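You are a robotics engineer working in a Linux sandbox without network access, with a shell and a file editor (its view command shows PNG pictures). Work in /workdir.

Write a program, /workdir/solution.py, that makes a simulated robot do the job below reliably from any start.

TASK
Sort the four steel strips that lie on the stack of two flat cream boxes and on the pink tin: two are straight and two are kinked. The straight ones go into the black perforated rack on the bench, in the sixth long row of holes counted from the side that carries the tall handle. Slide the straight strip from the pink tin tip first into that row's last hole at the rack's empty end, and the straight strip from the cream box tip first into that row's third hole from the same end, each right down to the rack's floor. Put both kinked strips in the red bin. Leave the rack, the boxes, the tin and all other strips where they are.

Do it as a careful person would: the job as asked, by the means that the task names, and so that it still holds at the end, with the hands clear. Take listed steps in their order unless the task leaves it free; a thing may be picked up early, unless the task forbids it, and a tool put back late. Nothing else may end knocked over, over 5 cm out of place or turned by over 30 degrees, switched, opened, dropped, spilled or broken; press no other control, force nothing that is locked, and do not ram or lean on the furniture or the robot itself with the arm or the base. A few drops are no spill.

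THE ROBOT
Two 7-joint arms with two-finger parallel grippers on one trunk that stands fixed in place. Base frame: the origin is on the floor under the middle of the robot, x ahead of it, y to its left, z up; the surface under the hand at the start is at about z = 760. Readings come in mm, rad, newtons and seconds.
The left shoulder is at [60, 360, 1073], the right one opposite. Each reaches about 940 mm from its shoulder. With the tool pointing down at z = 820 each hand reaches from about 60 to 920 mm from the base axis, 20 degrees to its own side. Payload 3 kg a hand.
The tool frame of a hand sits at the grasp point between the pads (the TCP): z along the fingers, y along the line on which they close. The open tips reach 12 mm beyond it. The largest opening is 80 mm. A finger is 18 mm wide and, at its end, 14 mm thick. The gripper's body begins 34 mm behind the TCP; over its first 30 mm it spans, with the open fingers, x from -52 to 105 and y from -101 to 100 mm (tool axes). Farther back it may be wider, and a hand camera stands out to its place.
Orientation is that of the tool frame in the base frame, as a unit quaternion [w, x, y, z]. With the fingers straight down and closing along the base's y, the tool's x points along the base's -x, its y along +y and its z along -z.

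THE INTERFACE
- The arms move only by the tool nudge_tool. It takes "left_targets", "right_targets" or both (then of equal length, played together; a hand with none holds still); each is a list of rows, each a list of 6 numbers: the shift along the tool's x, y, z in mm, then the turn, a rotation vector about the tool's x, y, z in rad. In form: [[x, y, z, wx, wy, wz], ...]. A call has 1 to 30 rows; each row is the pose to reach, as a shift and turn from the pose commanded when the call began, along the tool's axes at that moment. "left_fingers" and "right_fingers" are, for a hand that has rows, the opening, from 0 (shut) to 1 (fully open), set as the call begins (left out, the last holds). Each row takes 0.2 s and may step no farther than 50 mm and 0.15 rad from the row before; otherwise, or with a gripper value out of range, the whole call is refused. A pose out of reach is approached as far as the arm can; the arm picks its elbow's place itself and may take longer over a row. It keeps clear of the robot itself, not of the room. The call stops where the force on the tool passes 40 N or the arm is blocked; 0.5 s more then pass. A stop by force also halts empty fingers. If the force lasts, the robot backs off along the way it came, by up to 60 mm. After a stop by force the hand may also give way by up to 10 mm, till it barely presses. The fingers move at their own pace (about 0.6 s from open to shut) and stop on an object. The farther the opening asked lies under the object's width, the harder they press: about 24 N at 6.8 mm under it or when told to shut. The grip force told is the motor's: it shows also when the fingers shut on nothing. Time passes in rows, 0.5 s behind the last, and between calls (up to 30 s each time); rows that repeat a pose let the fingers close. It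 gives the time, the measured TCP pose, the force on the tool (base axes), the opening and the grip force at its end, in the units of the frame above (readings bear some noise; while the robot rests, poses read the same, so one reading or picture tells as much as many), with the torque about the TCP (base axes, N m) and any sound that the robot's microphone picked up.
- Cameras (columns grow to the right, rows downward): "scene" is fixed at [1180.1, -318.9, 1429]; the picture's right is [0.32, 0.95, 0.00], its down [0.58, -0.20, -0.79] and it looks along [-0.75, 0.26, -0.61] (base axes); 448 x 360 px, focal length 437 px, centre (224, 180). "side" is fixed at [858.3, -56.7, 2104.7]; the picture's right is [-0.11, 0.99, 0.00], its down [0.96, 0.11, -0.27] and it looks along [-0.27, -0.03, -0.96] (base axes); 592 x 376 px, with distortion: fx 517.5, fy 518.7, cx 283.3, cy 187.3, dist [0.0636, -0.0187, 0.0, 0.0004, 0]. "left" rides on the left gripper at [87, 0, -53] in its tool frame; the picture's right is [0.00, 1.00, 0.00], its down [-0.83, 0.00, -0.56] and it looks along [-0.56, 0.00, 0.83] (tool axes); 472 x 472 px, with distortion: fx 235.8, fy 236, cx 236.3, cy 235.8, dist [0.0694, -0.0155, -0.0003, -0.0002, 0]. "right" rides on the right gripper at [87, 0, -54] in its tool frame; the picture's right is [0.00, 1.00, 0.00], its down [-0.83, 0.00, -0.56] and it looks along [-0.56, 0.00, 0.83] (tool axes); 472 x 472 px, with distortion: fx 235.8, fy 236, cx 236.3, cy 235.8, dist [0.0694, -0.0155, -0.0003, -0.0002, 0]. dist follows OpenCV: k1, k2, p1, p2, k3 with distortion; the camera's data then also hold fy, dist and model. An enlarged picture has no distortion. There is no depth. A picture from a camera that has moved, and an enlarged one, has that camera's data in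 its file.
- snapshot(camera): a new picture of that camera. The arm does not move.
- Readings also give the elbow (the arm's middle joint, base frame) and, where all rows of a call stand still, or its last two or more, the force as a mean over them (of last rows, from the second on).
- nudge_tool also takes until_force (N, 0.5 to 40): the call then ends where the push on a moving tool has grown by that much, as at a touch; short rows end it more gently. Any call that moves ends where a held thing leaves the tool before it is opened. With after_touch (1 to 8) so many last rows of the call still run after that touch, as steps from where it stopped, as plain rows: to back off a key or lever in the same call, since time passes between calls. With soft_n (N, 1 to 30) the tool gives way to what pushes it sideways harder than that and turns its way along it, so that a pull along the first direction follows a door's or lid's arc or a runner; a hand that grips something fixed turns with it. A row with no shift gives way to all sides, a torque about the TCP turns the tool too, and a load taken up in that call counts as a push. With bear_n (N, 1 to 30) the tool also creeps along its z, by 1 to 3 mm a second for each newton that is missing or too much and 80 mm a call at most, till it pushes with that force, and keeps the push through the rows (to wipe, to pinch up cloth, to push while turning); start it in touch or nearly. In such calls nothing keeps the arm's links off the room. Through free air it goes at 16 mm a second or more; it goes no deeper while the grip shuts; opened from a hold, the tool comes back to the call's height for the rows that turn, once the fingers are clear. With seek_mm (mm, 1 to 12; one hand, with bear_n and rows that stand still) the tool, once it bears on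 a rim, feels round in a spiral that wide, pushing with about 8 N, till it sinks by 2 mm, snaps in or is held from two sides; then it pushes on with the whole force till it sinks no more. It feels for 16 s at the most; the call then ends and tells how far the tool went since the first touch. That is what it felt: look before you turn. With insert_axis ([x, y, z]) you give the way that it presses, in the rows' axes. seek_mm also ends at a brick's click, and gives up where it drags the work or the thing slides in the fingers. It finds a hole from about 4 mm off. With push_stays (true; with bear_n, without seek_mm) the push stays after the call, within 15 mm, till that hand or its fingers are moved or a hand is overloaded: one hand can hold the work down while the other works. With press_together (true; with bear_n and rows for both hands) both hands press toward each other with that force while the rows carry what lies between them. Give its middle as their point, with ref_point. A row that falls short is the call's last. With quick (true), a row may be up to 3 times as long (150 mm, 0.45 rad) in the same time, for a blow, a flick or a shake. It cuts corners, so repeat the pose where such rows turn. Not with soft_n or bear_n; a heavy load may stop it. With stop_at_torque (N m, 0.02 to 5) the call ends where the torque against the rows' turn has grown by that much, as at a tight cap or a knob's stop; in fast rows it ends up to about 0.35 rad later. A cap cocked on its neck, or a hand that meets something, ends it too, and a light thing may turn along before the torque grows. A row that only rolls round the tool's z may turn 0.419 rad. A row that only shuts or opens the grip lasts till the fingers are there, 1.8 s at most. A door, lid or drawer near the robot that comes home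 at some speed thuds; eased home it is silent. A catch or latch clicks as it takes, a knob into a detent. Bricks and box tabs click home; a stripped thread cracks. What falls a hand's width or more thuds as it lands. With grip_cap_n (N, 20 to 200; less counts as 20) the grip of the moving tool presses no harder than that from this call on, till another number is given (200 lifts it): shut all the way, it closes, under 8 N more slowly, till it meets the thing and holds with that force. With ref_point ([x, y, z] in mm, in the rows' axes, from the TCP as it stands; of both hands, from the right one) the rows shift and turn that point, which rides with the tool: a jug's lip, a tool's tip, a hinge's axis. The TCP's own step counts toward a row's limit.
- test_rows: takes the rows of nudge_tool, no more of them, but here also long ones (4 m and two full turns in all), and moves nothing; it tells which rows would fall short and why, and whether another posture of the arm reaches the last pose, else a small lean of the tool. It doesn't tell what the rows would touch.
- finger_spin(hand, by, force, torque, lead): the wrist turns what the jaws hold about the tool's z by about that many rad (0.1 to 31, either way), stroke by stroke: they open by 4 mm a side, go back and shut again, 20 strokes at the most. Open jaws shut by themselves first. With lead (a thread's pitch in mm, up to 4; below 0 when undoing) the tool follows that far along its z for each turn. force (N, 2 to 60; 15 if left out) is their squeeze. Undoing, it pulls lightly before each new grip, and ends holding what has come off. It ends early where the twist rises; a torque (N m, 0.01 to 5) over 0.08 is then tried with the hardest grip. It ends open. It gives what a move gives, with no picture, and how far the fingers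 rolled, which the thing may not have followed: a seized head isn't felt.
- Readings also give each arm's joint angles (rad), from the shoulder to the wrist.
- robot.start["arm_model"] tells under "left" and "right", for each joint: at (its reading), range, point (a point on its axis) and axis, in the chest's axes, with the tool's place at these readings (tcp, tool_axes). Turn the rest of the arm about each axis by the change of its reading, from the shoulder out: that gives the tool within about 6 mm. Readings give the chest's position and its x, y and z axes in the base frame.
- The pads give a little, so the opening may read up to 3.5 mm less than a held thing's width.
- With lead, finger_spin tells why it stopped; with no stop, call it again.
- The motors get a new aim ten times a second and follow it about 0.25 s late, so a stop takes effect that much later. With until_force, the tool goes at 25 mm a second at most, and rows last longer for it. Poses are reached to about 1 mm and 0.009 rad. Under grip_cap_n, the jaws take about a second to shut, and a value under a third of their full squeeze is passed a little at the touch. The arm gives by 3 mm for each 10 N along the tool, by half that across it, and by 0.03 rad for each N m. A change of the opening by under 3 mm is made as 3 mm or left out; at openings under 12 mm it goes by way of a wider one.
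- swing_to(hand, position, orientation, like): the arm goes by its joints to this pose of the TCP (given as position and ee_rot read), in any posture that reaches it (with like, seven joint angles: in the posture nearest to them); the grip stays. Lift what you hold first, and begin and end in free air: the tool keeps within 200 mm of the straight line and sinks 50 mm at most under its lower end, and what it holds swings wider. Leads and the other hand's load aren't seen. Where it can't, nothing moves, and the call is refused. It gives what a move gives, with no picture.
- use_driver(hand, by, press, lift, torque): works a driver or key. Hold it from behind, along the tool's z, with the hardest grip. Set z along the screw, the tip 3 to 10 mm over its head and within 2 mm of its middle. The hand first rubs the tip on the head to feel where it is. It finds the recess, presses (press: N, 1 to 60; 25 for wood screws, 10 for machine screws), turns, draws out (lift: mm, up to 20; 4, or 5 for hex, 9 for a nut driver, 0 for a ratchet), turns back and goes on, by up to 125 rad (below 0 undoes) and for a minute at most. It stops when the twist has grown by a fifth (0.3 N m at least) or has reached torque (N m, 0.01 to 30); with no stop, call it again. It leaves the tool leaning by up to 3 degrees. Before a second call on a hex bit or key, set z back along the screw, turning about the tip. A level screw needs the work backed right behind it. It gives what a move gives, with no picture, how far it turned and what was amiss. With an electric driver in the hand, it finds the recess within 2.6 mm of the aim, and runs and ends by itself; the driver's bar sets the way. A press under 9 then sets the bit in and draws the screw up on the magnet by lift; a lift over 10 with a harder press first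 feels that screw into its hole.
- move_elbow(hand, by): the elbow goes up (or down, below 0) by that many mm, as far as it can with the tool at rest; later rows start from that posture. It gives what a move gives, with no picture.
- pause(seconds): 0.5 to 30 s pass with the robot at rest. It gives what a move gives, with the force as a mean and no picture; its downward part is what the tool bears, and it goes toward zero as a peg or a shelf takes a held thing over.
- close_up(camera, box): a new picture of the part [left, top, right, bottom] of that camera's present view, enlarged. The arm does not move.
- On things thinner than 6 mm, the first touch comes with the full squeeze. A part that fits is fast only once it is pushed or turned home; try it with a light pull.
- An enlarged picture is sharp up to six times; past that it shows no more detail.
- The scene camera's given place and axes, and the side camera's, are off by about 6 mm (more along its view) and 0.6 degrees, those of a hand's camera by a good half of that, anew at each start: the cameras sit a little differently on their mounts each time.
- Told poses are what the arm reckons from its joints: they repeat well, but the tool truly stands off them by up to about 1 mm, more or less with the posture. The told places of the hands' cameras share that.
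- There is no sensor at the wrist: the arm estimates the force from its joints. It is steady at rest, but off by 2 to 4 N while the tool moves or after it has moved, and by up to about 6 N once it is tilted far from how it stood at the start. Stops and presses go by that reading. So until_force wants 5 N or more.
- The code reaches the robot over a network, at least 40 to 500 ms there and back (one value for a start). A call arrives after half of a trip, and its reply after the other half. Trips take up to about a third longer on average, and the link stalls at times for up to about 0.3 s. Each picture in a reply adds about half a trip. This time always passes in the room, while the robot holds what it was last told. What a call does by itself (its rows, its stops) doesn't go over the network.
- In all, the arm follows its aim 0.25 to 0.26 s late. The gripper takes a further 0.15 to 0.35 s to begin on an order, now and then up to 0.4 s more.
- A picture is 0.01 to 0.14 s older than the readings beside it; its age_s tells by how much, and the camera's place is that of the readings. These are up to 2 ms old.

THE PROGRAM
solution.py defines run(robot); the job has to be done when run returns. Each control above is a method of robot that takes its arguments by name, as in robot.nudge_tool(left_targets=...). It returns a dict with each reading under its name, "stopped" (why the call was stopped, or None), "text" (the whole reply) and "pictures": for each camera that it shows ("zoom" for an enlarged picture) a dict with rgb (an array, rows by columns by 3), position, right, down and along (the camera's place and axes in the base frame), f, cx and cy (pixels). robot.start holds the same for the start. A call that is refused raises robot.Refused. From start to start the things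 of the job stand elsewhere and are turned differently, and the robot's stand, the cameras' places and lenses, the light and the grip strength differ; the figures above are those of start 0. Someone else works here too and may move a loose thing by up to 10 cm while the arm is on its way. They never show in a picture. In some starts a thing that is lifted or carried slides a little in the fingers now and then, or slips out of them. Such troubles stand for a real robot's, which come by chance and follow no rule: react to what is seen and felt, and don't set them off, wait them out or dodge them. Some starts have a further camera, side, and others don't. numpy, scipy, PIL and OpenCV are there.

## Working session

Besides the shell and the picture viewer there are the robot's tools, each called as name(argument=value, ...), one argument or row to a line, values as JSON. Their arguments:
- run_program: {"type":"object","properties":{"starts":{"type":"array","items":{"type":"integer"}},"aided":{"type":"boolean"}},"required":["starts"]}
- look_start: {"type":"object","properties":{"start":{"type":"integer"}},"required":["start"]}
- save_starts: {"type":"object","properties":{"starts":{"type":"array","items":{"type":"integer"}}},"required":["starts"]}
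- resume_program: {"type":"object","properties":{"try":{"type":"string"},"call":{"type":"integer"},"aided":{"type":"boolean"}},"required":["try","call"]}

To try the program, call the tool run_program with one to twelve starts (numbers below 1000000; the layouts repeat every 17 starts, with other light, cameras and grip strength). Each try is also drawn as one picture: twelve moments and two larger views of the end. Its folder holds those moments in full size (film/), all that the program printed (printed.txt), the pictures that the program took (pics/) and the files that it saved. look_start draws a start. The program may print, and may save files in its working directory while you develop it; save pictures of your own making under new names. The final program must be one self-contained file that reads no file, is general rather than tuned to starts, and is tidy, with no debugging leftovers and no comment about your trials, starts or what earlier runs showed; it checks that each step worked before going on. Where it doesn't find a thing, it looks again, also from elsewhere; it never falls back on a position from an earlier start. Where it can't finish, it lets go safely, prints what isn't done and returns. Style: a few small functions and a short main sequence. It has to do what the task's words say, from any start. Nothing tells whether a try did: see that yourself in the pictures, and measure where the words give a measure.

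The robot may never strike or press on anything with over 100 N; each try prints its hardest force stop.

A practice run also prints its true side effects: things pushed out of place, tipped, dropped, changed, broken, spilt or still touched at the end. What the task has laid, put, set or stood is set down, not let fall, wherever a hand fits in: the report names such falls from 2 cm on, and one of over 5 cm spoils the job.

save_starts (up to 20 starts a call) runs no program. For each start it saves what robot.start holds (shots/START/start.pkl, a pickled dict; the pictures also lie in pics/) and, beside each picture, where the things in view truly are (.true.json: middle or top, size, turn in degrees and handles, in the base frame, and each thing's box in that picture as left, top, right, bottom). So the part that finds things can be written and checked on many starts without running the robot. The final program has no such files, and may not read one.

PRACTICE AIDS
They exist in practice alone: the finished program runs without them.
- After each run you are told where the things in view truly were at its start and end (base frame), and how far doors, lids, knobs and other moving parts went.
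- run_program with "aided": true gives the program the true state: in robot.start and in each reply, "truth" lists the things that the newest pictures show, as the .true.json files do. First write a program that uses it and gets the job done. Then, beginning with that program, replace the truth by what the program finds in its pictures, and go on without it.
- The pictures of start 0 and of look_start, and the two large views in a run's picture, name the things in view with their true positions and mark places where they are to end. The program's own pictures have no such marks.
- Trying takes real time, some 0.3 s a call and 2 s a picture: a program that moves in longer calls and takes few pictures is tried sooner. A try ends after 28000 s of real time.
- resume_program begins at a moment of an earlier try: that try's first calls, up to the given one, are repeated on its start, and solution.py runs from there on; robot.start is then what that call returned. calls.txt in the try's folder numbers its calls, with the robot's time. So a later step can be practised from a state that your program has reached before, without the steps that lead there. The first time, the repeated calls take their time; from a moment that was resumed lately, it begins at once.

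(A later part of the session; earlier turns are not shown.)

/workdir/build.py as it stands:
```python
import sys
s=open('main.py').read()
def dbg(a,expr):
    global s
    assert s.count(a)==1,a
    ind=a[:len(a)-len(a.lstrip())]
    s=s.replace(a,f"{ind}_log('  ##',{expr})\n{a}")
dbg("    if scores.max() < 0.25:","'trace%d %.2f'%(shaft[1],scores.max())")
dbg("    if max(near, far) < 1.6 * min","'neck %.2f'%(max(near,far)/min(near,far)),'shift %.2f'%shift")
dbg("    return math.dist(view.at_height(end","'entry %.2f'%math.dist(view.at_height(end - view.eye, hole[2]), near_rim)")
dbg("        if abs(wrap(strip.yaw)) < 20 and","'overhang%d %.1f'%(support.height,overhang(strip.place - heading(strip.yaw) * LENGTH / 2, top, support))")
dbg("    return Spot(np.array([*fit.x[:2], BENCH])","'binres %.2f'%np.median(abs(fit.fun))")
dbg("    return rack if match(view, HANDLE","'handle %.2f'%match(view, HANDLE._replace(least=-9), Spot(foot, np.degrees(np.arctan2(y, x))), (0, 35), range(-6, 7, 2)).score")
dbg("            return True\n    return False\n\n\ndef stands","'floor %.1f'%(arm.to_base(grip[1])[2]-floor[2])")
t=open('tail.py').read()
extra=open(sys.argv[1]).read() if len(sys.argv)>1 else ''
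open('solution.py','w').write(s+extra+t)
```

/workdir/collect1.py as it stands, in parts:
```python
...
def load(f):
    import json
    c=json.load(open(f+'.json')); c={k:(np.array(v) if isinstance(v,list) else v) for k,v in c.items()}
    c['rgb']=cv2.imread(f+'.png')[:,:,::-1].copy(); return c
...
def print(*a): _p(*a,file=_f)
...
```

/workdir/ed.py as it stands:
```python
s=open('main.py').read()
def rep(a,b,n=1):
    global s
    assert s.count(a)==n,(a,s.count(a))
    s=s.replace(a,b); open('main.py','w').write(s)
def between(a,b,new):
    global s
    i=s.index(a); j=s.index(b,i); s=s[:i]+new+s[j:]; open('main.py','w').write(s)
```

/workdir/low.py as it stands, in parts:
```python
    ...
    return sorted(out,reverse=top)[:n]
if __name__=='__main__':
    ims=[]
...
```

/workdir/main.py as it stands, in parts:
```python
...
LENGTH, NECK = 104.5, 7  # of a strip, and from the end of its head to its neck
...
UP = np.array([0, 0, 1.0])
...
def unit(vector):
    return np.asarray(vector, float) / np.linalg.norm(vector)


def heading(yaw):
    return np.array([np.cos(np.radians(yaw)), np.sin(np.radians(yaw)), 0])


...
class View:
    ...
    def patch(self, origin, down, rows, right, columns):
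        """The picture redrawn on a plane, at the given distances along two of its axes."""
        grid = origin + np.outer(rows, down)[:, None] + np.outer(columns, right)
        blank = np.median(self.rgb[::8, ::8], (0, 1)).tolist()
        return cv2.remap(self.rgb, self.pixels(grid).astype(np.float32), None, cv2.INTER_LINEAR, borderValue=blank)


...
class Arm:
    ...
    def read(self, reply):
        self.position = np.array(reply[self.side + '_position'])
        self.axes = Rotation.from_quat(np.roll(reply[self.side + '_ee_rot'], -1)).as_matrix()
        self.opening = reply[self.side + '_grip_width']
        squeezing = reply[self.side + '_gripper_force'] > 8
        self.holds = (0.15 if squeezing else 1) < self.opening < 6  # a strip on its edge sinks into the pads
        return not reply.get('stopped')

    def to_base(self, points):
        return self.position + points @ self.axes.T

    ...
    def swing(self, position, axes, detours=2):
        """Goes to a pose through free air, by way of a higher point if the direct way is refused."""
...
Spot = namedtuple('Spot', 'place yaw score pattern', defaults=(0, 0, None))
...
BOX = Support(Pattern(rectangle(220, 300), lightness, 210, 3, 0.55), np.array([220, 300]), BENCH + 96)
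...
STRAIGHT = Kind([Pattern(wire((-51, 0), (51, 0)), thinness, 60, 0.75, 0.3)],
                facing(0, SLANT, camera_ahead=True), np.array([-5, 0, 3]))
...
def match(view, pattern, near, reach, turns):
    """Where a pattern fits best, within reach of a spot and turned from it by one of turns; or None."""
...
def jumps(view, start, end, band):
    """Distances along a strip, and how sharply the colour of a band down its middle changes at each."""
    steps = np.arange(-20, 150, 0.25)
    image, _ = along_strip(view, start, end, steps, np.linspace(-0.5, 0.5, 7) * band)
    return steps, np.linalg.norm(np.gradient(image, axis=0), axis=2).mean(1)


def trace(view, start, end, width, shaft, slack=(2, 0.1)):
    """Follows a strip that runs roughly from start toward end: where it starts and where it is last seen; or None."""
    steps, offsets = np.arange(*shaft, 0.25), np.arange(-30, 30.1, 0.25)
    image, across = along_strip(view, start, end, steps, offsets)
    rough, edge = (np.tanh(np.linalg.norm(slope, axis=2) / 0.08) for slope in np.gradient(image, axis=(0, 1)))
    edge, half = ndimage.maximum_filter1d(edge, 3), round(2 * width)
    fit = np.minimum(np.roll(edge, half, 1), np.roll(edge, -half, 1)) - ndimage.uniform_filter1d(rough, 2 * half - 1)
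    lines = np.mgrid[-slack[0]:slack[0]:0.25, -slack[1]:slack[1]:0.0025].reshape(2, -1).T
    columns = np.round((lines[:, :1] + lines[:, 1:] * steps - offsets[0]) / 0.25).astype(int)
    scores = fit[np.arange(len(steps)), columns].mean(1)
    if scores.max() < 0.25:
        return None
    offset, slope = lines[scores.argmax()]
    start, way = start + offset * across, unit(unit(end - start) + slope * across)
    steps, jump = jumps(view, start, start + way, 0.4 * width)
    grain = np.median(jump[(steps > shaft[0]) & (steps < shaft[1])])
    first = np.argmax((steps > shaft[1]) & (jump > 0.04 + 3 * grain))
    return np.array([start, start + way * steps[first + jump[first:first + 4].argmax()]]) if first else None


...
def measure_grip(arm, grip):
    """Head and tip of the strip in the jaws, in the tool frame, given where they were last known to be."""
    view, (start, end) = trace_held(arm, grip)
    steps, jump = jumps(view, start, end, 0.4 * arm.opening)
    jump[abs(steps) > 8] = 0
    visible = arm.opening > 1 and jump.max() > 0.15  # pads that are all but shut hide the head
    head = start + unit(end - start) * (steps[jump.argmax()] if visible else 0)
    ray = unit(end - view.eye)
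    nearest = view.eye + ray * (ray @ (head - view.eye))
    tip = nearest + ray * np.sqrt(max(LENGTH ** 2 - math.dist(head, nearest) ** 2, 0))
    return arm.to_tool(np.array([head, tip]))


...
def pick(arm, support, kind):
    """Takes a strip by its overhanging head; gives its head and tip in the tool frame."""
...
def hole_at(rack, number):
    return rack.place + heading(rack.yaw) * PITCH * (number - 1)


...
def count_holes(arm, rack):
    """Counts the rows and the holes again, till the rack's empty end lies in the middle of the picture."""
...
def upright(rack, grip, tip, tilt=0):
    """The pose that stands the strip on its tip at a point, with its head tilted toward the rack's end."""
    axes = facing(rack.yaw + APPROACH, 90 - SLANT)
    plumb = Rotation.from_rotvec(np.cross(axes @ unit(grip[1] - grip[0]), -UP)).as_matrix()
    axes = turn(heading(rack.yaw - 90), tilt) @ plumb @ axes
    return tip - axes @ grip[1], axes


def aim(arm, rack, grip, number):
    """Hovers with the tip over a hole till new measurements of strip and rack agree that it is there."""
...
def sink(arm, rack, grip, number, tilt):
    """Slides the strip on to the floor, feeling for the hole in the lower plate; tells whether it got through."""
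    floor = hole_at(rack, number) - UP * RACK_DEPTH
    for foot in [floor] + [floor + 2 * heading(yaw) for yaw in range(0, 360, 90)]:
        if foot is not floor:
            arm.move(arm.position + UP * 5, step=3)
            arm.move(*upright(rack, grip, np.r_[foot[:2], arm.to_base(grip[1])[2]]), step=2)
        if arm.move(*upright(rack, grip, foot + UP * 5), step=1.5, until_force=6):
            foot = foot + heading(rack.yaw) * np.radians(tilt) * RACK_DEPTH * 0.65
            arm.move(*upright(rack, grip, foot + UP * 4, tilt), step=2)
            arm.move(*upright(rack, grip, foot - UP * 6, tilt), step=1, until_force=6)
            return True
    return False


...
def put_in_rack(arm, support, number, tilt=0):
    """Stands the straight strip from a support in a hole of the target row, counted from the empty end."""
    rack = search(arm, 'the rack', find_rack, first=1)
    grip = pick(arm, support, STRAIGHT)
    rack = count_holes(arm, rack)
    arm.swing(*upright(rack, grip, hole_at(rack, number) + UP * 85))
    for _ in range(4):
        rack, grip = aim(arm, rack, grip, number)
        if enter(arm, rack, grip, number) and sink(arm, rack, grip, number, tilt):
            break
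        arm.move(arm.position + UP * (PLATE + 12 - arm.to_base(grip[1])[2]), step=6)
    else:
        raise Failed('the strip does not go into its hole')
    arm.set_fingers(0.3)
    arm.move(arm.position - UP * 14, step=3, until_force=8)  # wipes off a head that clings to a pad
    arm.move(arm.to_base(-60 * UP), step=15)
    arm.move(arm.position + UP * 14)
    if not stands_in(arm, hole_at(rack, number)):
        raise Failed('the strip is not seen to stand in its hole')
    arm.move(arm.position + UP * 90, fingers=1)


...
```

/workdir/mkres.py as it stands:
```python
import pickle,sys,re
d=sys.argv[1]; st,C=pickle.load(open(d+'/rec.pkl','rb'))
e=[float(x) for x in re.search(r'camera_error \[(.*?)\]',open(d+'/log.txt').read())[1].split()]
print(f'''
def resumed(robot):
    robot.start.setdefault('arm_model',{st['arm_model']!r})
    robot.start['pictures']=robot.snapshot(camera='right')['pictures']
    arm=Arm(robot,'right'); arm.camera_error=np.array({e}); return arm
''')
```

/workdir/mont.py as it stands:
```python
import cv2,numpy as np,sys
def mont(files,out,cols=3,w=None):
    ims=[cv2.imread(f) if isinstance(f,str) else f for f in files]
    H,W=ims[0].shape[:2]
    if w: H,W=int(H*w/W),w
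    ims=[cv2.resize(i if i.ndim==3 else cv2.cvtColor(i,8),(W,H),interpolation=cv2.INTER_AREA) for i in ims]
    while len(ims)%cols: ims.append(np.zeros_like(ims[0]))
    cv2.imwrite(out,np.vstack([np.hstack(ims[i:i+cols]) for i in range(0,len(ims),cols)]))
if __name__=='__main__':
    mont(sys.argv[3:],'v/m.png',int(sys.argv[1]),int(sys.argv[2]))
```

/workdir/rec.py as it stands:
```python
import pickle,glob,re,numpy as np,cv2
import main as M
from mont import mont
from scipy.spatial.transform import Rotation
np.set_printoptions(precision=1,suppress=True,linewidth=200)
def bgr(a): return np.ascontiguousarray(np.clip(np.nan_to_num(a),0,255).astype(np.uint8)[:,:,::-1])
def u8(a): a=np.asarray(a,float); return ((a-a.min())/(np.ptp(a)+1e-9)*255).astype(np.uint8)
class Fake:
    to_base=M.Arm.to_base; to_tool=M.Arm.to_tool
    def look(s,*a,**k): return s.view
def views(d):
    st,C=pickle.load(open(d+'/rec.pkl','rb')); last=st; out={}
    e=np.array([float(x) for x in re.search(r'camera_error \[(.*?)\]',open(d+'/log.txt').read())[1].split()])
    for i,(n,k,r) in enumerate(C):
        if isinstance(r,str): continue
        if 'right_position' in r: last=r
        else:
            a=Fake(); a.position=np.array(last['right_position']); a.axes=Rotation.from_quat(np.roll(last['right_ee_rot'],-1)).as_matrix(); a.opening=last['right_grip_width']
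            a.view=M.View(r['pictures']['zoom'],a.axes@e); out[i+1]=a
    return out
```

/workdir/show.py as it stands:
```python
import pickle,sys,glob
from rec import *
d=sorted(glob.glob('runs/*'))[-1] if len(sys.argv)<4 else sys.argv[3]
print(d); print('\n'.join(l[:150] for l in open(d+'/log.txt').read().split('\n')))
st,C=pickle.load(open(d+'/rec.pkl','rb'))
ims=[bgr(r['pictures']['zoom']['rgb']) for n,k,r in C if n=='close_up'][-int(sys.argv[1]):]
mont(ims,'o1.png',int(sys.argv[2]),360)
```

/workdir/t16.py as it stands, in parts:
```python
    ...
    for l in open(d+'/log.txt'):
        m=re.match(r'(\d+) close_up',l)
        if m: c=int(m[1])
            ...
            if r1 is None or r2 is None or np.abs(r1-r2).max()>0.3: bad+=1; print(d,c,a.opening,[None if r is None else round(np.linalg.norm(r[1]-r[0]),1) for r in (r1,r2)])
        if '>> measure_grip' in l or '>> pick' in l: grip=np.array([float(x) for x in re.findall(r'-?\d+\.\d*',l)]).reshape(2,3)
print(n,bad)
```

```bash
cd /workdir && python - <<'E'
from ed import *
rep("(steps > shaft[1]) & (jump > 0.04","(steps > 0.7 * shaft[1]) & (jump > 0.04")
rep("    visible = arm.opening > 1 and jump.max() > 0.15  # pads that are all but shut hide the head\n",
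    "    visible = arm.opening > 2.5 and jump.max() > 0.15  # the pads hide the head of a strip that has rolled flat\n")
rep("foot - UP * 6, tilt)","foot - UP * 12, tilt)")
rep("""    grip = pick(arm, support, STRAIGHT)
    rack = count_holes(arm, rack)
    arm.swing(*upright(rack, grip, hole_at(rack, number) + UP * 85))
    for _ in range(4):
        rack, grip = aim(arm, rack, grip, number)
""","""    grip = pick(arm, support, STRAIGHT)
    rack = count_holes(arm, rack)
    arm.swing(*upright(rack, grip, hole_at(rack, number) + UP * 85))
    for slide in (0, 3, -3, 6, -6):  # how far a strip whose head is hidden may have slid in the jaws
        guess = STRAIGHT.head + np.outer([slide, slide + LENGTH], unit(grip[1] - grip[0]))
        rack, grip = aim(arm, rack, guess, number)
""")
E
python mkres.py runs/029_start126802 > ex6.py
cat >> ex6.py <<'E'

def run(robot):
    arm=resumed(robot)
    globals()['pick']=lambda *a: np.array([STRAIGHT.head, STRAIGHT.head + heading(0) @ STRAIGHT.axes * LENGTH])
    globals()['search']=lambda *a,**k: Spot(np.array([767,-29,830.]),92)
    put_in_rack(arm,BOX,3)
E
python build.py ex6.py; sed -n '/^54 /,/^58 /p' runs/029_start126802/log.txt | cut -c1-120
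```

```text
54 nudge_tool t 102.3 [383.1, 245.0, 862.8] F [0.1, -1.5, 1.5] w 3.4 21.6  
55 nudge_tool t 103.7 [383.6, 244.0, 893.0] F [0.4, -0.5, 0.2] w 3.4 21.5  
56 nudge_tool t 105.8 [384.3, 245.5, 1013.4] F [1.2, -0.9, 0.0] w 3.4 21.1  
  >> pick [[-5.   0.   3. ] [71.4 -0.  74.3]]
57 swing_to t 109.3 [748.1, -37.8, 1020.0] F [-0.5, -0.2, 0.4] w 1.1 21.4  
58 close_up
```

resume_program(
  try="029_start126802",
  call=57,
)

```text
start 126802: the program ran to its end; ended at 139 s after 22 calls; force stops 0; side effects: none; picture: runs/030_start126802/film.png
truly, at the start (base frame, mm): steel strip middle [517.0, -10.0, 877.0], turned 0.0 degrees; rack hole 48 in row 6 top [767.0, -29.0, 790.0], turned -88.0 degrees; steel strip middle [434.0, 245.0, 857.0], turned 0.0 degrees; rack hole 46 in row 6 top [766.0, -3.0, 790.0], turned -88.0 degrees; kinked reject strip middle [434.0, 95.0, 857.0], turned 0.0 degrees; red reject bin middle [581.0, -341.0, 822.0], turned 90.0 degrees; kinked reject strip middle [434.0, 165.0, 857.0], turned 0.0 degrees; perforated coating rack middle [746.0, 284.0, 1189.0], turned -88.0 degrees; flat packing box middle [510.0, 230.0, 832.0], turned -90.0 degrees; lid middle [520.0, 0.0, 867.0], turned -90.0 degrees; steel strip middle [767.0, 430.0, 841.0], turned 32.0 degrees; steel strip middle [790.0, 411.0, 841.0], turned 152.0 degrees; steel strip middle [785.0, 421.0, 841.0], turned 92.0 degrees; steel strip middle [772.0, 441.0, 841.0], turned 92.0 degrees; steel strip middle [772.0, 454.0, 841.0], turned 92.0 degrees; steel strip middle [796.0, 428.0, 841.0], turned 92.0 degrees
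truly, at the end (base frame, mm): steel strip middle [770.0, -35.0, 841.0], turned 117.0 degrees; rack hole 48 in row 6 top [767.0, -29.0, 790.0], turned -88.0 degrees; steel strip middle [767.0, -8.0, 842.0], turned 91.0 degrees; rack hole 46 in row 6 top [766.0, -3.0, 790.0], turned -88.0 degrees; kinked reject strip middle [434.0, 95.0, 857.0], turned 0.0 degrees; red reject bin middle [581.0, -341.0, 822.0], turned 90.0 degrees; kinked reject strip middle [434.0, 165.0, 857.0], turned 0.0 degrees; lid middle [520.0, 0.0, 867.0], turned -90.0 degrees; steel strip middle [750.0, -138.0, 761.0], turned 36.0 degrees; steel strip middle [874.0, 20.0, 765.0], turned -96.0 degrees; steel strip middle [745.0, -166.0, 761.0], turned 49.0 degrees; tea tin middle [520.0, 0.0, 816.0], turned -90.0 degrees; steel strip middle [878.0, 27.0, 767.0], turned -99.0 degrees; steel strip middle [840.0, -124.0, 761.0], turned 11.0 degrees; steel strip middle [883.0, 19.0, 766.0], turned -113.0 degrees; steel strip middle [882.0, 39.0, 764.0], turned -110.0 degrees
```

```bash
cd /workdir && python show.py 4 4 | grep -v close_up
```

```text
runs/030_start126802
1 snapshot
2 swing_to t 110.4 [749.4, -38.2, 1019.6] F [-0.4, -0.4, -0.3] w 1.1 21.9  
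  >> count_holes Spot([764.8 -29.8 830. ] yaw 92.0 score 0.87)
4 swing_to t 112.9 [759.2, -5.9, 1018.6] F [0.8, -1.0, 1.1] w 1.1 21.7  
5 nudge_tool t 114.7 [759.4, -6.6, 944.6] F [0.3, -1.4, 0.6] w 1.1 20.5  
  ## trace80 0.74
  >> measure_grip [[-5.   0.2  3. ] [54.3 -0.1 89. ]]
8 nudge_tool t 117.0 [758.9, -5.8, 945.3] F [0.9, -0.4, 0.5] w 1.1 21.7  
  ## trace80 0.69
  >> measure_grip [[-5.   0.2  3. ] [54.3 -0.6 89. ]]
  >> aim (Spot([765.7 -29.5 829.5] yaw 92.0 score 0.67), [[-5.   0.2  3. ] [54.3 -0.6 89. ]])
11 nudge_tool t 119.8 [759.1, -6.0, 937.5] F [0.0, -1.6, 0.9] w 1.1 21.6  
12 nudge_tool t 122.4 [760.3, -6.5, 923.8] F [0.4, -0.7, 1.4] w 1.1 20.8  
  ## trace80 0.69
  ## entry 3.11
  >> enter True
14 nudge_tool t 126.6 [759.2, -6.3, 898.6] F [-0.7, -1.6, 0.5] w 1.1 21.8  
15 nudge_tool t 127.5 [759.9, -5.7, 897.7] F [0.4, -1.0, 0.7] w 1.1 21.2  
16 nudge_tool t 129.7 [759.6, -6.0, 894.9] F [0.4, -1.3, 1.5] w 1.1 21.7 STOP stopped in row 8 (right hand): the force on the tool changed by as much 
  ## floor 1.3
  >> sink True
17 nudge_tool t 132.9 [759.7, -6.0, 895.0] F [0.3, -1.4, 1.0] w 24.1 0.1  
18 nudge_tool t 134.6 [759.7, -6.1, 881.0] F [0.7, -1.0, 1.1] w 24.1 0.1  
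19 nudge_tool t 136.0 [729.6, -22.7, 930.1] F [1.6, -1.5, -0.7] w 24.1 0.2  
20 nudge_tool t 136.8 [729.7, -22.8, 943.5] F [0.1, -0.2, 0.5] w 24.1 0.1  
  ## trace45 0.44
  >> stands_in True
22 nudge_tool t 138.9 [729.2, -22.9, 1034.4] F [0.7, -1.1, 0.0] w 80.0 0.1  
  >> put_in_rack None
```

```bash
cd /workdir && cat > mk7.py <<'E'
import sys,subprocess
d,b,x,y,sup=sys.argv[1:6]
s=subprocess.run(['python','mkres.py',d],capture_output=True,text=True).stdout
s+=f'''
STRAIGHT=STRAIGHT._replace(head=STRAIGHT.head+heading(0) @ STRAIGHT.axes*{b})
def run(robot):
    arm=resumed(robot)
    globals()['pick']=lambda *a: np.array([STRAIGHT.head, STRAIGHT.head + heading(0) @ STRAIGHT.axes * LENGTH])
    globals()['search']=lambda *a,**k: Spot(np.array([{x},{y},830.]),92)
    put_in_rack(arm,{sup})
'''
open('ex7.py','w').write(s); subprocess.run(['python','build.py','ex7.py'])
E
python mk7.py runs/029_start126802 -4 767 -29 BOX,3
```

```text
(no output)
```

resume_program(
  try="029_start126802",
  call=57,
)

```text
start 126802: the program ran to its end; ended at 152 s after 37 calls; force stops 0; side effects: none; picture: runs/031_start126802/film.png
truly, at the start (base frame, mm): steel strip middle [517.0, -10.0, 877.0], turned 0.0 degrees; rack hole 48 in row 6 top [767.0, -29.0, 790.0], turned -88.0 degrees; steel strip middle [434.0, 245.0, 857.0], turned 0.0 degrees; rack hole 46 in row 6 top [766.0, -3.0, 790.0], turned -88.0 degrees; kinked reject strip middle [434.0, 95.0, 857.0], turned 0.0 degrees; red reject bin middle [581.0, -341.0, 822.0], turned 90.0 degrees; kinked reject strip middle [434.0, 165.0, 857.0], turned 0.0 degrees; perforated coating rack middle [746.0, 284.0, 1189.0], turned -88.0 degrees; flat packing box middle [510.0, 230.0, 832.0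], turned -90.0 degrees; lid middle [520.0, 0.0, 867.0], turned -90.0 degrees; steel strip middle [767.0, 430.0, 841.0], turned 32.0 degrees; steel strip middle [790.0, 411.0, 841.0], turned 152.0 degrees; steel strip middle [785.0, 421.0, 841.0], turned 92.0 degrees; steel strip middle [772.0, 441.0, 841.0], turned 92.0 degrees; steel strip middle [772.0, 454.0, 841.0], turned 92.0 degrees; steel strip middle [796.0, 428.0, 841.0], turned 92.0 degrees
truly, at the end (base frame, mm): steel strip middle [770.0, -35.0, 841.0], turned 117.0 degrees; rack hole 48 in row 6 top [767.0, -29.0, 790.0], turned -88.0 degrees; steel strip middle [770.0, -6.0, 842.0], turned 119.0 degrees; rack hole 46 in row 6 top [766.0, -3.0, 790.0], turned -88.0 degrees; kinked reject strip middle [434.0, 95.0, 857.0], turned 0.0 degrees; red reject bin middle [581.0, -341.0, 822.0], turned 90.0 degrees; kinked reject strip middle [434.0, 165.0, 857.0], turned 0.0 degrees; lid middle [520.0, 0.0, 867.0], turned -90.0 degrees; steel strip middle [750.0, -138.0, 761.0], turned 36.0 degrees; tea tin middle [520.0, 0.0, 816.0], turned -90.0 degrees; steel strip middle [745.0, -166.0, 761.0], turned 49.0 degrees; steel strip middle [874.0, 20.0, 765.0], turned -96.0 degrees; steel strip middle [840.0, -124.0, 761.0], turned 11.0 degrees; steel strip middle [878.0, 27.0, 767.0], turned -99.0 degrees; steel strip middle [883.0, 19.0, 766.0], turned -113.0 degrees; steel strip middle [882.0, 39.0, 764.0], turned -110.0 degrees
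```

```bash
cd /workdir && python show.py 4 4 | grep -E "runs|measure|entry|enter|sink|STOP|floor|stands|!!" | cut -c1-110; python mk7.py runs/029_start126802 6.5 767 -29 BOX,3
```

```text
runs/031_start126802
  >> measure_grip [[-7.9  0.2  0.3] [69.4  0.3 70.5]]
  >> measure_grip [[-7.9 -0.   0.3] [43.8 -0.4 91.1]]
  >> measure_grip [[-7.9 -0.   0.3] [64.2  0.3 75.9]]
  >> measure_grip [[-7.9 -0.   0.3] [69.6  0.5 70.4]]
18 nudge_tool t 126.1 [760.3, -6.0, 932.1] F [0.9, -2.4, 2.6] w 1.2 21.3 STOP stopped in row 5 (right hand): t
  >> enter False
  >> measure_grip [[-5.7  0.3  2.3] [69.4 -0.4 74.9]]
  >> measure_grip [[-5.7  0.3  2.3] [69.4 -0.4 74.9]]
  ## entry 2.18
  >> enter True
31 nudge_tool t 143.2 [760.9, -5.6, 892.6] F [1.2, -0.8, 1.1] w 1.2 20.9 STOP stopped in row 9 (right hand): t
  ## floor 1.1
  >> sink True
  >> stands_in True
```

resume_program(
  try="029_start126802",
  call=57,
)

```text
start 126802: the program ran to its end; ended at 155 s after 31 calls; force stops 0; side effects: none; picture: runs/032_start126802/film.png
truly, at the start (base frame, mm): steel strip middle [517.0, -10.0, 877.0], turned 0.0 degrees; rack hole 48 in row 6 top [767.0, -29.0, 790.0], turned -88.0 degrees; steel strip middle [434.0, 245.0, 857.0], turned 0.0 degrees; rack hole 46 in row 6 top [766.0, -3.0, 790.0], turned -88.0 degrees; kinked reject strip middle [434.0, 95.0, 857.0], turned 0.0 degrees; red reject bin middle [581.0, -341.0, 822.0], turned 90.0 degrees; kinked reject strip middle [434.0, 165.0, 857.0], turned 0.0 degrees; perforated coating rack middle [746.0, 284.0, 1189.0], turned -88.0 degrees; flat packing box middle [510.0, 230.0, 832.0], turned -90.0 degrees; lid middle [520.0, 0.0, 867.0], turned -90.0 degrees; steel strip middle [767.0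, 430.0, 841.0], turned 32.0 degrees; steel strip middle [790.0, 411.0, 841.0], turned 152.0 degrees; steel strip middle [785.0, 421.0, 841.0], turned 92.0 degrees; steel strip middle [772.0, 441.0, 841.0], turned 92.0 degrees; steel strip middle [772.0, 454.0, 841.0], turned 92.0 degrees; steel strip middle [796.0, 428.0, 841.0], turned 92.0 degrees
truly, at the end (base frame, mm): steel strip middle [770.0, -35.0, 841.0], turned 117.0 degrees; rack hole 48 in row 6 top [767.0, -29.0, 790.0], turned -88.0 degrees; steel strip middle [760.0, -7.0, 841.0], turned -152.0 degrees; rack hole 46 in row 6 top [766.0, -3.0, 790.0], turned -88.0 degrees; kinked reject strip middle [434.0, 95.0, 857.0], turned 0.0 degrees; red reject bin middle [581.0, -341.0, 822.0], turned 90.0 degrees; kinked reject strip middle [434.0, 165.0, 857.0], turned 0.0 degrees; lid middle [520.0, 0.0, 867.0], turned -90.0 degrees; steel strip middle [750.0, -138.0, 761.0], turned 36.0 degrees; tea tin middle [520.0, 0.0, 816.0], turned -90.0 degrees; steel strip middle [745.0, -166.0, 761.0], turned 49.0 degrees; steel strip middle [874.0, 20.0, 765.0], turned -96.0 degrees; steel strip middle [840.0, -124.0, 761.0], turned 11.0 degrees; steel strip middle [878.0, 27.0, 767.0], turned -99.0 degrees; steel strip middle [883.0, 19.0, 766.0], turned -113.0 degrees; steel strip middle [882.0, 39.0, 764.0], turned -110.0 degrees
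```

```bash
cd /workdir && python show.py 4 4 | grep -E "runs|measure|entry|enter|sink|STOP|floor|stands|!!" | cut -c1-110
```

```text
runs/032_start126802
  >> measure_grip [[-0.3  0.2  7.4] [69.1 -0.3 85.6]]
  >> measure_grip [[-0.3  0.5  7.4] [69.3 -0.3 85.4]]
  ## entry 2.99
  >> enter True
14 nudge_tool t 124.5 [761.7, -6.3, 933.1] F [0.1, -1.3, 1.6] w 1.2 20.6 STOP stopped in row 5 (right hand): t
17 nudge_tool t 128.9 [763.7, -5.5, 932.8] F [0.2, -1.0, 1.1] w 1.2 20.0 STOP stopped in row 8 (right hand): t
20 nudge_tool t 133.1 [760.4, -3.2, 932.7] F [0.8, -1.9, 1.1] w 1.2 20.5 STOP stopped in row 8 (right hand): t
25 nudge_tool t 145.3 [759.4, -6.1, 891.9] F [0.3, -2.2, 2.0] w 1.2 20.6 STOP stopped in row 17 (right hand): 
  ## floor -7.5
  >> sink True
  >> stands_in True
```

```bash
cd /workdir && grep camera_error runs/029_start126802/log.txt | tee -a runs/030_start126802/log.txt runs/031_start126802/log.txt runs/032_start126802/log.txt; grep camera_error runs/025_start45678/log.txt >> runs/026_start45678/log.txt; cat > t17.py <<'E'
import re
from rec import *
d='runs/031_start126802'; V=views(d); ims=[]
grip=np.array([[-7.9,0,0.3],[68.5,0,71.6]])
for l in open(d+'/log.txt'):
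    m=re.match(r'(\d+) close_up',l)
    if m: c=int(m[1])
    if '>> measure_grip' in l:
        a=V[c]; r=M.trace(a.view,*a.to_base(grip),1.8,(22,80))
        print(c,np.linalg.norm(r[1]-r[0]))
        across=M.unit(np.cross(r[1]-r[0],a.view.eye-r[0]))
        p=bgr(a.view.patch(r[0],across,np.arange(-6,6,.1),M.unit(r[1]-r[0]),np.arange(0,130,.1)))
        x=int(np.linalg.norm(r[1]-r[0])*10); cv2.line(p,(x,0),(x,30),(0,255,0),1); p[60,::20]=(0,255,255); p[-3:]=255
        ims.append(p)
        grip=np.array([float(x) for x in re.findall(r'-?\d+\.\d*',l)]).reshape(2,3)
cv2.imwrite('o1.png',np.vstack(ims))
E
python t17.py
```

```text
  >> camera_error [-2.3  4.2  5.4]Traceback (most recent call last):
  File "/workdir/t17.py", line 3, in <module>
    d='runs/031_start126802'; V=views(d); ims=[]
                                ~~~~~^^^
  File "/workdir/rec.py", line 19, in views
    a.view=M.View(r['pictures']['zoom'],a.axes@e); out[i+1]=a
                  ~~~~~~~~~~~~~^^^^^^^^
KeyError: 'zoom'
```

View /workdir/o1.png

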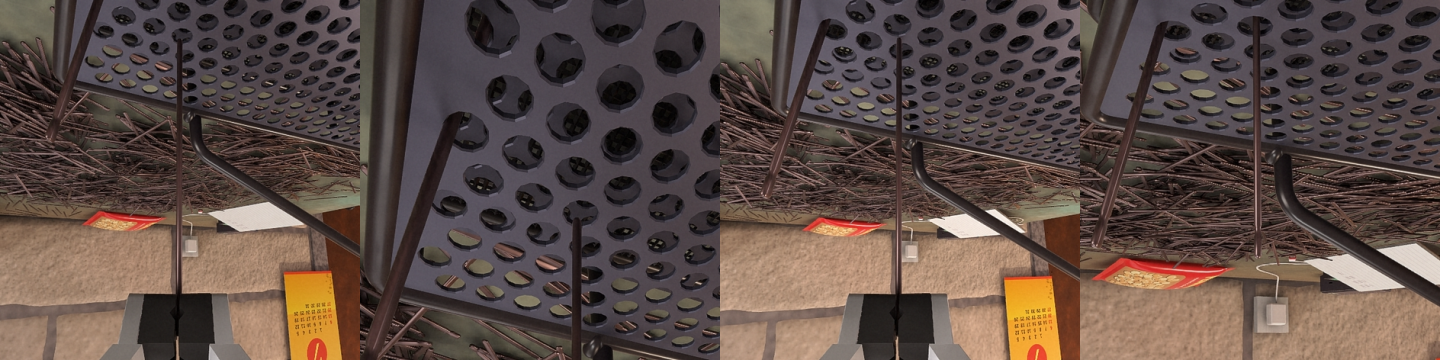

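```bash
cd /workdir && sed -i "s/^        else:$/        elif n=='close_up':/" rec.py && python t17.py
```

```text
6 105.49999999999994
9 83.49999999999996
12 132.5
15 110.25
21 105.00000000000001
24 104.49999999999996
```

View /workdir/o1.png

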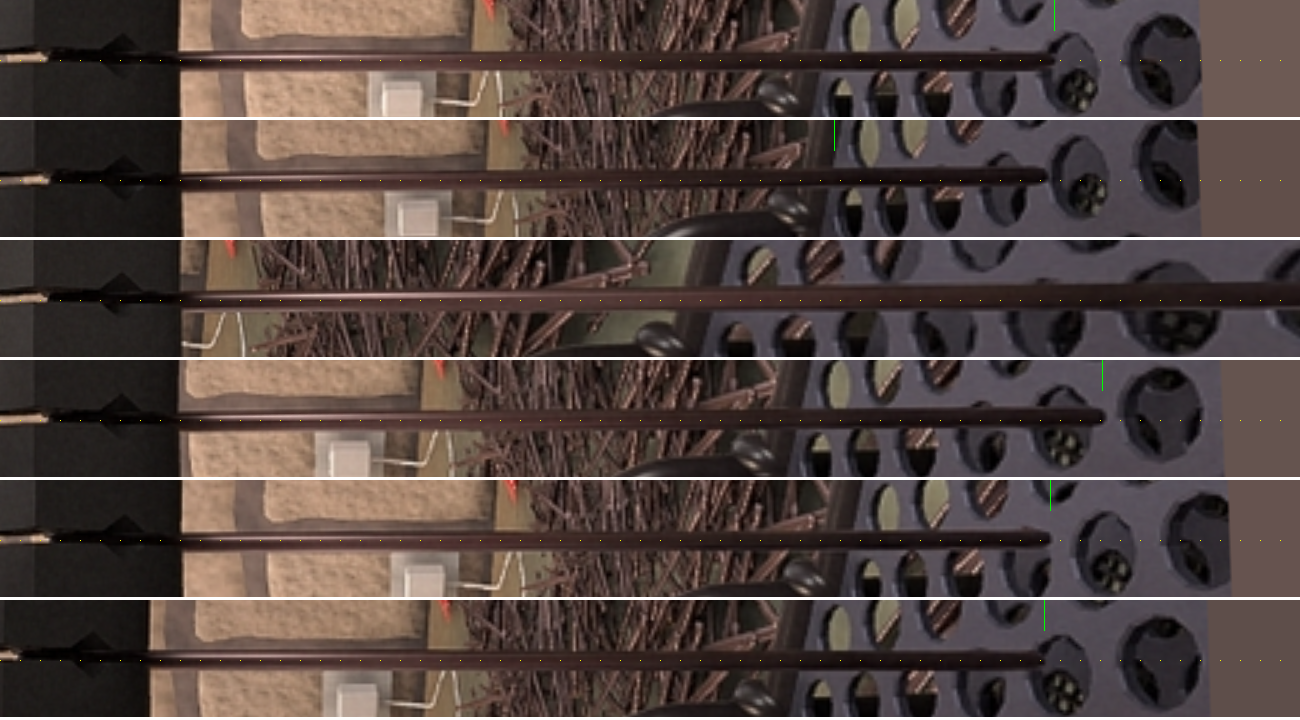

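```bash
cd /workdir && cat > t18.py <<'E'
import re,glob,inspect,os,pickle,sys
from rec import *
from multiprocessing import Pool
if not os.path.exists('held.pkl'):
    cases=[]
    for d in sorted(sum([glob.glob('runs/'+p+'*') for p in ('019','025','026','029','030','031','032')],[])):
        V=views(d); c=0
        for l in open(d+'/log.txt'):
            m=re.match(r'(\d+) close_up',l)
            if m: c=int(m[1])
            if '## trace80' in l and not (d=='runs/025_start45678' and c>45): cases.append((d,c,V[c]))
    pickle.dump(cases,open('held.pkl','wb'))
cases=pickle.load(open('held.pkl','rb'))
base=inspect.getsource(M.trace)
soft=lambda s,t: s.replace("lines[scores.argmax()]",f"lines[scores > scores.max() - {t}].mean(0)")
narrow=lambda s: s.replace("0.4 * width","0.6 * width - 0.8")
def minband(s): return s.replace("    steps, jump = jumps(view, start, start + way, 0.4 * width)\n","    steps, jump = np.min([jumps(view, start, start + way + more * across, 0.4 * width) for more in (-0.004, 0, 0.004)], 0)\n")
VAR={'cur':base,'soft':soft(base,0.05),'narrow':narrow(base),'min3':minband(base),'soft+narrow':narrow(soft(base,0.05))}
F={}
for k,s in VAR.items():
    g=dict(M.__dict__); exec(s,g); F[k]=g['trace']
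nom=np.array([[-5,0,3],[71.4,0,74.3]])
def job(i):
    cv2.setNumThreads(1)
    d,c,a=cases[i]; rng=np.random.default_rng(i); out={k:[] for k in F}
    for j in range(10 if a.opening<2.5 else 2):
        g=nom+np.c_[[0,0],rng.uniform(-.5,.5,2),[0,0]]
        for k,f in F.items():
            r=f(a.view,*a.to_base(g),np.clip(a.opening+0.4,1.8,3.7),(22,80)); out[k].append(np.nan if r is None else np.linalg.norm(r[1]-r[0]))
    return out
if __name__=='__main__':
    R=Pool(os.cpu_count()).map(job,range(len(cases)))
    print(len(cases),sum(a.opening<2.5 for _,_,a in cases))
    for k in F:
        bad=[];E=[]
        for (d,c,a),o in zip(cases,R):
            ref=np.nanmedian(sum(o.values(),[])); e=np.array(o[k])-ref; E+=list(e[abs(e)<1.5])
            if not (abs(e)<1.5).all(): bad.append((d[5:],c,a.opening,int((~(abs(e)<1.5)).sum()),float(np.round(e[np.argmax(np.nan_to_num(abs(e),nan=99))],1))))
        print(k,len(bad),'mean %.2f sd %.2f'%(np.mean(E),np.std(E)),bad[:8])
E
time python t18.py
```

```text
222 48
cur 10 mean -0.03 sd 0.21 [('019_start1027', 59, 3.4, 1, -1.7), ('019_start1027', 62, 3.4, 1, -2.3), ('025_start123456', 59, 0.7, 1, -2.8), ('025_start45678', 25, 0.3, 3, -11.3), ('025_start45678', 38, 0.3, 2, -2.3), ('025_start99991', 62, 3.4, 1, -3.5), ('029_start126802', 61, 1.1, 1, -12.0), ('029_start169357', 38, 1.4, 2, -16.0)]
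soft 1 mean 0.00 sd 0.14 [('029_start616613', 58, 1.1, 1, -13.2)]
narrow 16 mean -0.02 sd 0.27 [('019_start1027', 59, 3.4, 1, -1.7), ('019_start1027', 62, 3.4, 1, -2.3), ('025_start123456', 59, 0.7, 10, -18.2), ('025_start45678', 25, 0.3, 3, -11.3), ('025_start99991', 62, 3.4, 1, -3.5), ('026_start45678', 6, 0.3, 1, -2.5), ('029_start126802', 67, 1.1, 1, -14.2), ('029_start169357', 31, 1.4, 8, 1.8)]
min3 8 mean 0.01 sd 0.28 [('019_start1022', 25, 3.5, 1, 1.5), ('025_start123456', 29, 3.1, 1, 1.7), ('025_start81234', 32, 3.4, 1, 1.5), ('026_start45678', 6, 0.3, 1, 2.7), ('029_start169357', 28, 1.4, 1, 1.8), ('029_start616613', 58, 1.1, 4, -13.3), ('030_start126802', 9, 1.1, 1, 2.0), ('031_start126802', 9, 1.3, 9, 21.5)]
soft+narrow 5 mean 0.01 sd 0.18 [('025_start123456', 59, 0.7, 10, -18.3), ('025_start20001', 63, 1.1, 2, 1.5), ('029_start169357', 31, 1.4, 6, 1.7), ('029_start616613', 64, 1.1, 6, -19.5), ('031_start126802', 9, 1.3, 3, -3.5)]
real	0m24.692s
user	0m38.303s
sys	0m1.465s
```

```bash
cd /workdir && python - <<'E'
s=open('t18.py').read()
s=s.replace("VAR={'cur':base,'soft':soft(base,0.05),'narrow':narrow(base),'min3':minband(base),'soft+narrow':narrow(soft(base,0.05))}",
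"""long=lambda s,n: s.replace("np.arange(*shaft, 0.25)",f"np.arange(22,{n}, 0.25)")
thin=lambda s: s.replace("    steps, offsets =","    width = 1.5 if width < 1.85 else width\\n    steps, offsets =")
VAR={'soft':soft(base,0.05),'soft.1':soft(base,0.1),'soft+min3':minband(soft(base,0.05)),'soft90':long(soft(base,.05),90),'soft100':long(soft(base,.05),100),'thin':thin(soft(base,.05)),'thin100':thin(long(soft(base,.05),100))}""")
s=s.replace("ref=np.nanmedian(sum(o.values(),[]));","ref=np.nanmedian(sum(o.values(),[])); ref=np.nanmax([np.nanmedian(v) for v in o.values()]) if (d[5:8],c)==('031',9) else ref;")
open('t18.py','w').write(s)
E
time python t18.py
```

```text
222 48
soft 3 mean -0.02 sd 0.13 [('025_start45678', 25, 0.3, 1, -2.0), ('029_start616613', 58, 1.1, 1, -13.5), ('031_start126802', 9, 1.3, 10, -21.5)]
soft.1 4 mean -0.02 sd 0.18 [('025_start123456', 59, 0.7, 7, -2.8), ('025_start20001', 63, 1.1, 1, 1.5), ('029_start616613', 68, 1.1, 2, -14.0), ('031_start126802', 9, 1.3, 10, -21.5)]
soft+min3 4 mean 0.01 sd 0.26 [('019_start1026', 62, 3.2, 1, 1.5), ('025_start123456', 29, 3.1, 2, 2.0), ('025_start81234', 32, 3.4, 1, 1.5), ('029_start616613', 58, 1.1, 5, -13.5)]
soft90 1 mean 0.00 sd 0.14 [('031_start126802', 9, 1.3, 10, -21.5)]
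soft100 3 mean 0.01 sd 0.13 [('029_start616613', 58, 1.1, 2, -13.5), ('029_start616613', 68, 1.1, 1, -14.0), ('031_start126802', 9, 1.3, 10, -21.5)]
thin 3 mean -0.02 sd 0.15 [('025_start123456', 59, 0.7, 9, -18.5), ('029_start616613', 58, 1.1, 2, -13.5), ('031_start126802', 9, 1.3, 10, -21.5)]
thin100 3 mean 0.01 sd 0.16 [('025_start123456', 59, 0.7, 1, -18.2), ('029_start616613', 58, 1.1, 10, -13.5), ('031_start126802', 9, 1.3, 10, -21.5)]
real	0m38.127s
user	0m56.220s
sys	0m9.453s
```

```bash
cd /workdir && cat > t19.py <<'E'
from t18 import *
ims=[]
for d,c,a in cases:
    if (d[5:],c) in [('031_start126802',9),('029_start616613',58),('029_start616613',68),('025_start123456',59),('025_start45678',25)]:
        r=F['soft'](a.view,*a.to_base(nom),1.8,(22,80))
        across=M.unit(np.cross(r[1]-r[0],a.view.eye-r[0]))
        p=bgr(255*(a.view.patch(r[0],across,np.arange(-3,3,.04),M.unit(r[1]-r[0]),np.arange(15,125,.08))/255)**.6)
        st,j=M.jumps(a.view,r[0],r[1],0.72); g=np.median(j[(st>22)&(st<80)])
        q=np.full((70,p.shape[1],3),255,np.uint8); cv2.polylines(q,[np.c_[(st-15)/.08,69-j*250].astype(np.int32)],False,(0,0,0)); q[int(69-(0.04+3*g)*250)]=(0,0,255)
        p[75,::20]=(0,255,255); ims+=[p,q]
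cv2.imwrite('o1.png',np.vstack(ims))
E
python t19.py
```

```text
(no output)
```

View /workdir/o1.png

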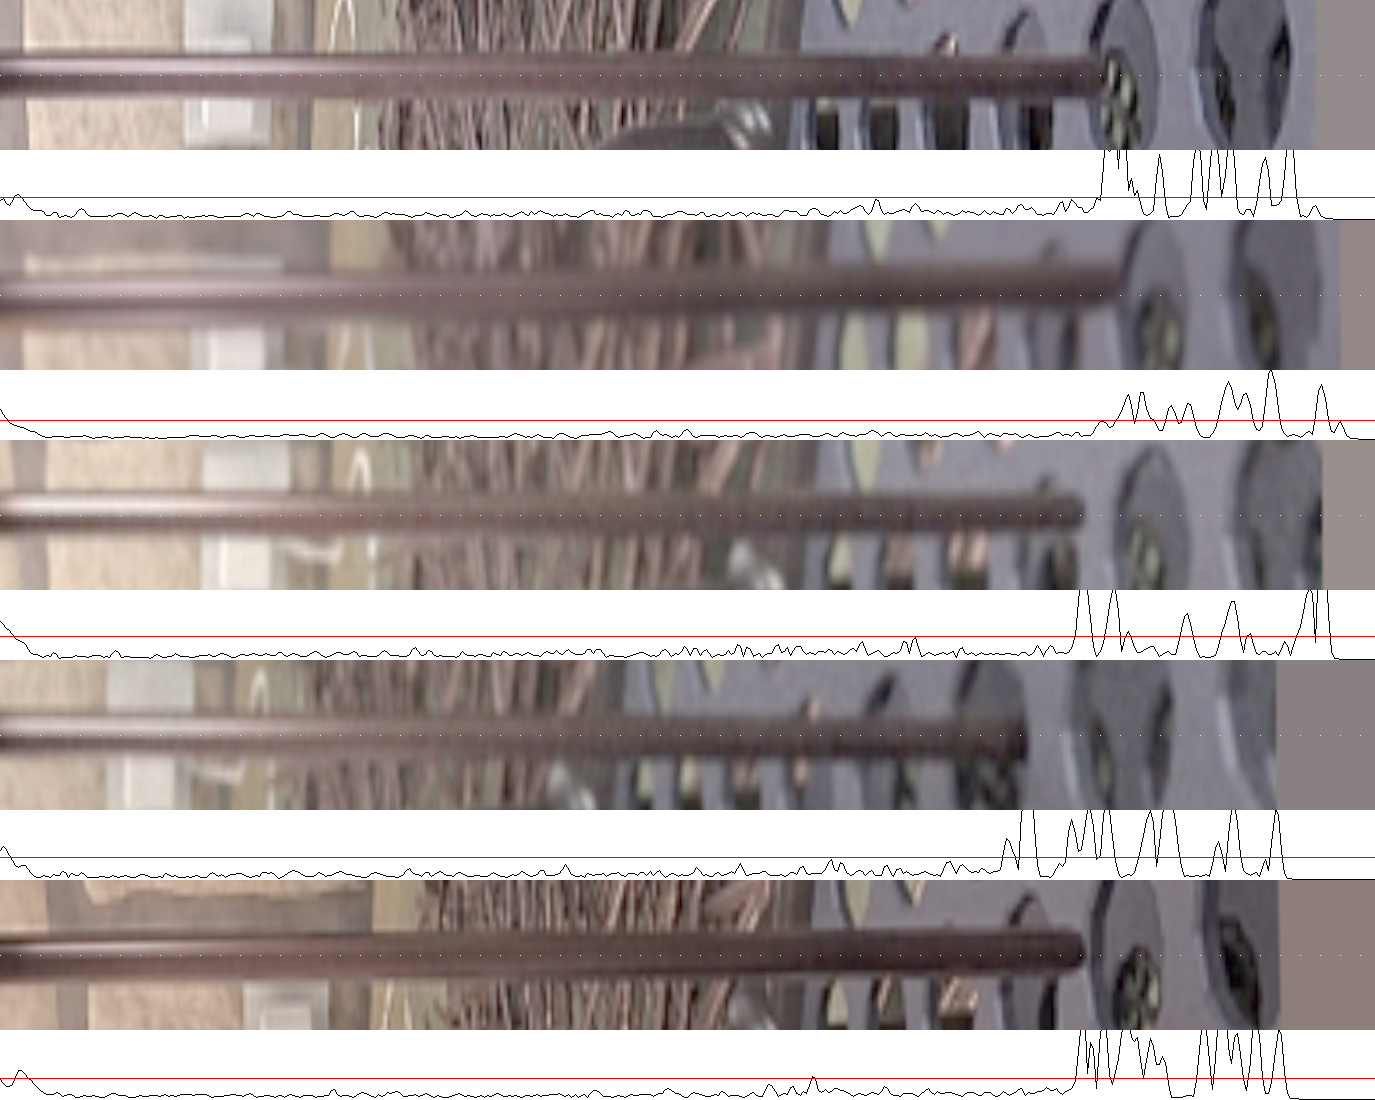

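```bash
cd /workdir && python - <<'E'
import re
s=open('t18.py').read()
s=re.sub(r"VAR=\{'soft'.*","VAR={'soft' if t==0.04 else t: soft(base,.05).replace('0.04 + 3',f'{t} + 3') for t in (0.04,0.05,0.06,0.07,0.08,0.1,0.12)}",s)
s=s.replace("ref=np.nanmedian(sum(o.values(),[]));","ref=np.nanmedian(o[0.05]+o[0.06]+o['soft']);")
open('t18.py','w').write(s)
E
python t18.py
```

```text
222 48
soft 6 mean -0.05 sd 0.20 [('025_start20001', 63, 1.1, 3, -1.5), ('025_start45678', 25, 0.3, 1, -2.0), ('025_start81234', 32, 3.4, 1, -1.5), ('029_start356310', 64, 3.1, 1, -1.5), ('029_start616613', 58, 1.1, 1, -13.5), ('031_start126802', 9, 1.3, 10, -21.5)]
0.05 2 mean 0.00 sd 0.10 [('025_start20001', 63, 1.1, 1, -1.5), ('031_start126802', 9, 1.3, 4, -21.5)]
0.06 2 mean 0.03 sd 0.15 [('019_start1019', 59, 3.4, 2, 1.8), ('025_start99991', 66, 3.4, 1, 2.2)]
0.07 7 mean 0.05 sd 0.19 [('019_start1019', 59, 3.4, 2, 2.2), ('019_start1022', 25, 3.5, 2, 2.0), ('019_start1026', 62, 3.2, 1, 1.5), ('019_start1028', 28, 1.2, 3, 2.2), ('025_start456789', 59, 3.4, 2, 3.5), ('025_start77777', 63, 3.4, 2, 1.5), ('025_start99991', 66, 3.4, 2, 2.3)]
0.08 10 mean 0.06 sd 0.21 [('019_start1019', 59, 3.4, 2, 2.5), ('019_start1022', 25, 3.5, 2, 2.0), ('019_start1026', 62, 3.2, 1, 1.5), ('019_start1028', 28, 1.2, 4, 2.2), ('019_start1028', 66, 3.3, 2, 1.5), ('025_start20001', 29, 3.3, 1, 1.5), ('025_start456789', 59, 3.4, 2, 3.5), ('025_start77777', 63, 3.4, 2, 1.5)]
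0.1 16 mean 0.08 sd 0.23 [('019_start1019', 59, 3.4, 2, 2.5), ('019_start1022', 25, 3.5, 2, 2.0), ('019_start1022', 59, 3.5, 2, 1.8), ('019_start1026', 62, 3.2, 1, 1.5), ('019_start1028', 28, 1.2, 5, 2.2), ('019_start1028', 66, 3.3, 2, 1.5), ('025_start20001', 29, 3.3, 1, 1.5), ('025_start234567', 28, 3.4, 2, 1.5)]
0.12 27 mean 0.10 sd 0.27 [('019_start1019', 59, 3.4, 2, 2.5), ('019_start1022', 25, 3.5, 2, 2.0), ('019_start1022', 28, 3.5, 2, 1.8), ('019_start1022', 59, 3.5, 2, 1.8), ('019_start1023', 25, 3.4, 2, 4.5), ('019_start1025', 62, 3.3, 2, 1.8), ('019_start1026', 62, 3.2, 1, 1.5), ('019_start1027', 28, 3.4, 2, 1.5)]
```

```bash
cd /workdir && python - <<'E'
from ed import *
rep("lines[scores.argmax()]","lines[scores > scores.max() - 0.05].mean(0)")
rep("jump > 0.04 + 3 * grain","jump > 0.06 + 3 * grain")
E
python build.py && cp main.py main_v6.py && diff main_v5.py main.py; python -c "
import random
random.seed(6)
out=[]
for l in (10,11,12,13,14,15,16,0,2,3,7,9):
    while True:
        n=random.randrange(2000,999999)
        if n%17==l: out.append(n);break
print(out)"; ls runs | tail -3
```

```text
385c385
<     offset, slope = lines[scores.argmax()]
---
>     offset, slope = lines[scores > scores.max() - 0.05].mean(0)
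389c389
<     first = np.argmax((steps > shaft[1]) & (jump > 0.04 + 3 * grain))
---
>     first = np.argmax((steps > 0.7 * shaft[1]) & (jump > 0.06 + 3 * grain))
407c407
<     visible = arm.opening > 1 and jump.max() > 0.15  # pads that are all but shut hide the head
---
>     visible = arm.opening > 2.5 and jump.max() > 0.15  # the pads hide the head of a strip that has rolled flat
614c614
<             arm.move(*upright(rack, grip, foot - UP * 6, tilt), step=1, until_force=6)
---
>             arm.move(*upright(rack, grip, foot - UP * 12, tilt), step=1, until_force=6)
632,633c632,634
<     for _ in range(4):
<         rack, grip = aim(arm, rack, grip, number)
---
>     for slide in (0, 3, -3, 6, -6):  # how far a strip whose head is hidden may have slid in the jaws
>         guess = STRAIGHT.head + np.outer([slide, slide + LENGTH], unit(grip[1] - grip[0]))
>         rack, grip = aim(arm, rack, guess, number)
[833877, 336900, 916890, 566453, 841157, 264654, 948616, 258791, 376739, 920536, 58436, 464687]
030_start126802
031_start126802
032_start126802
```

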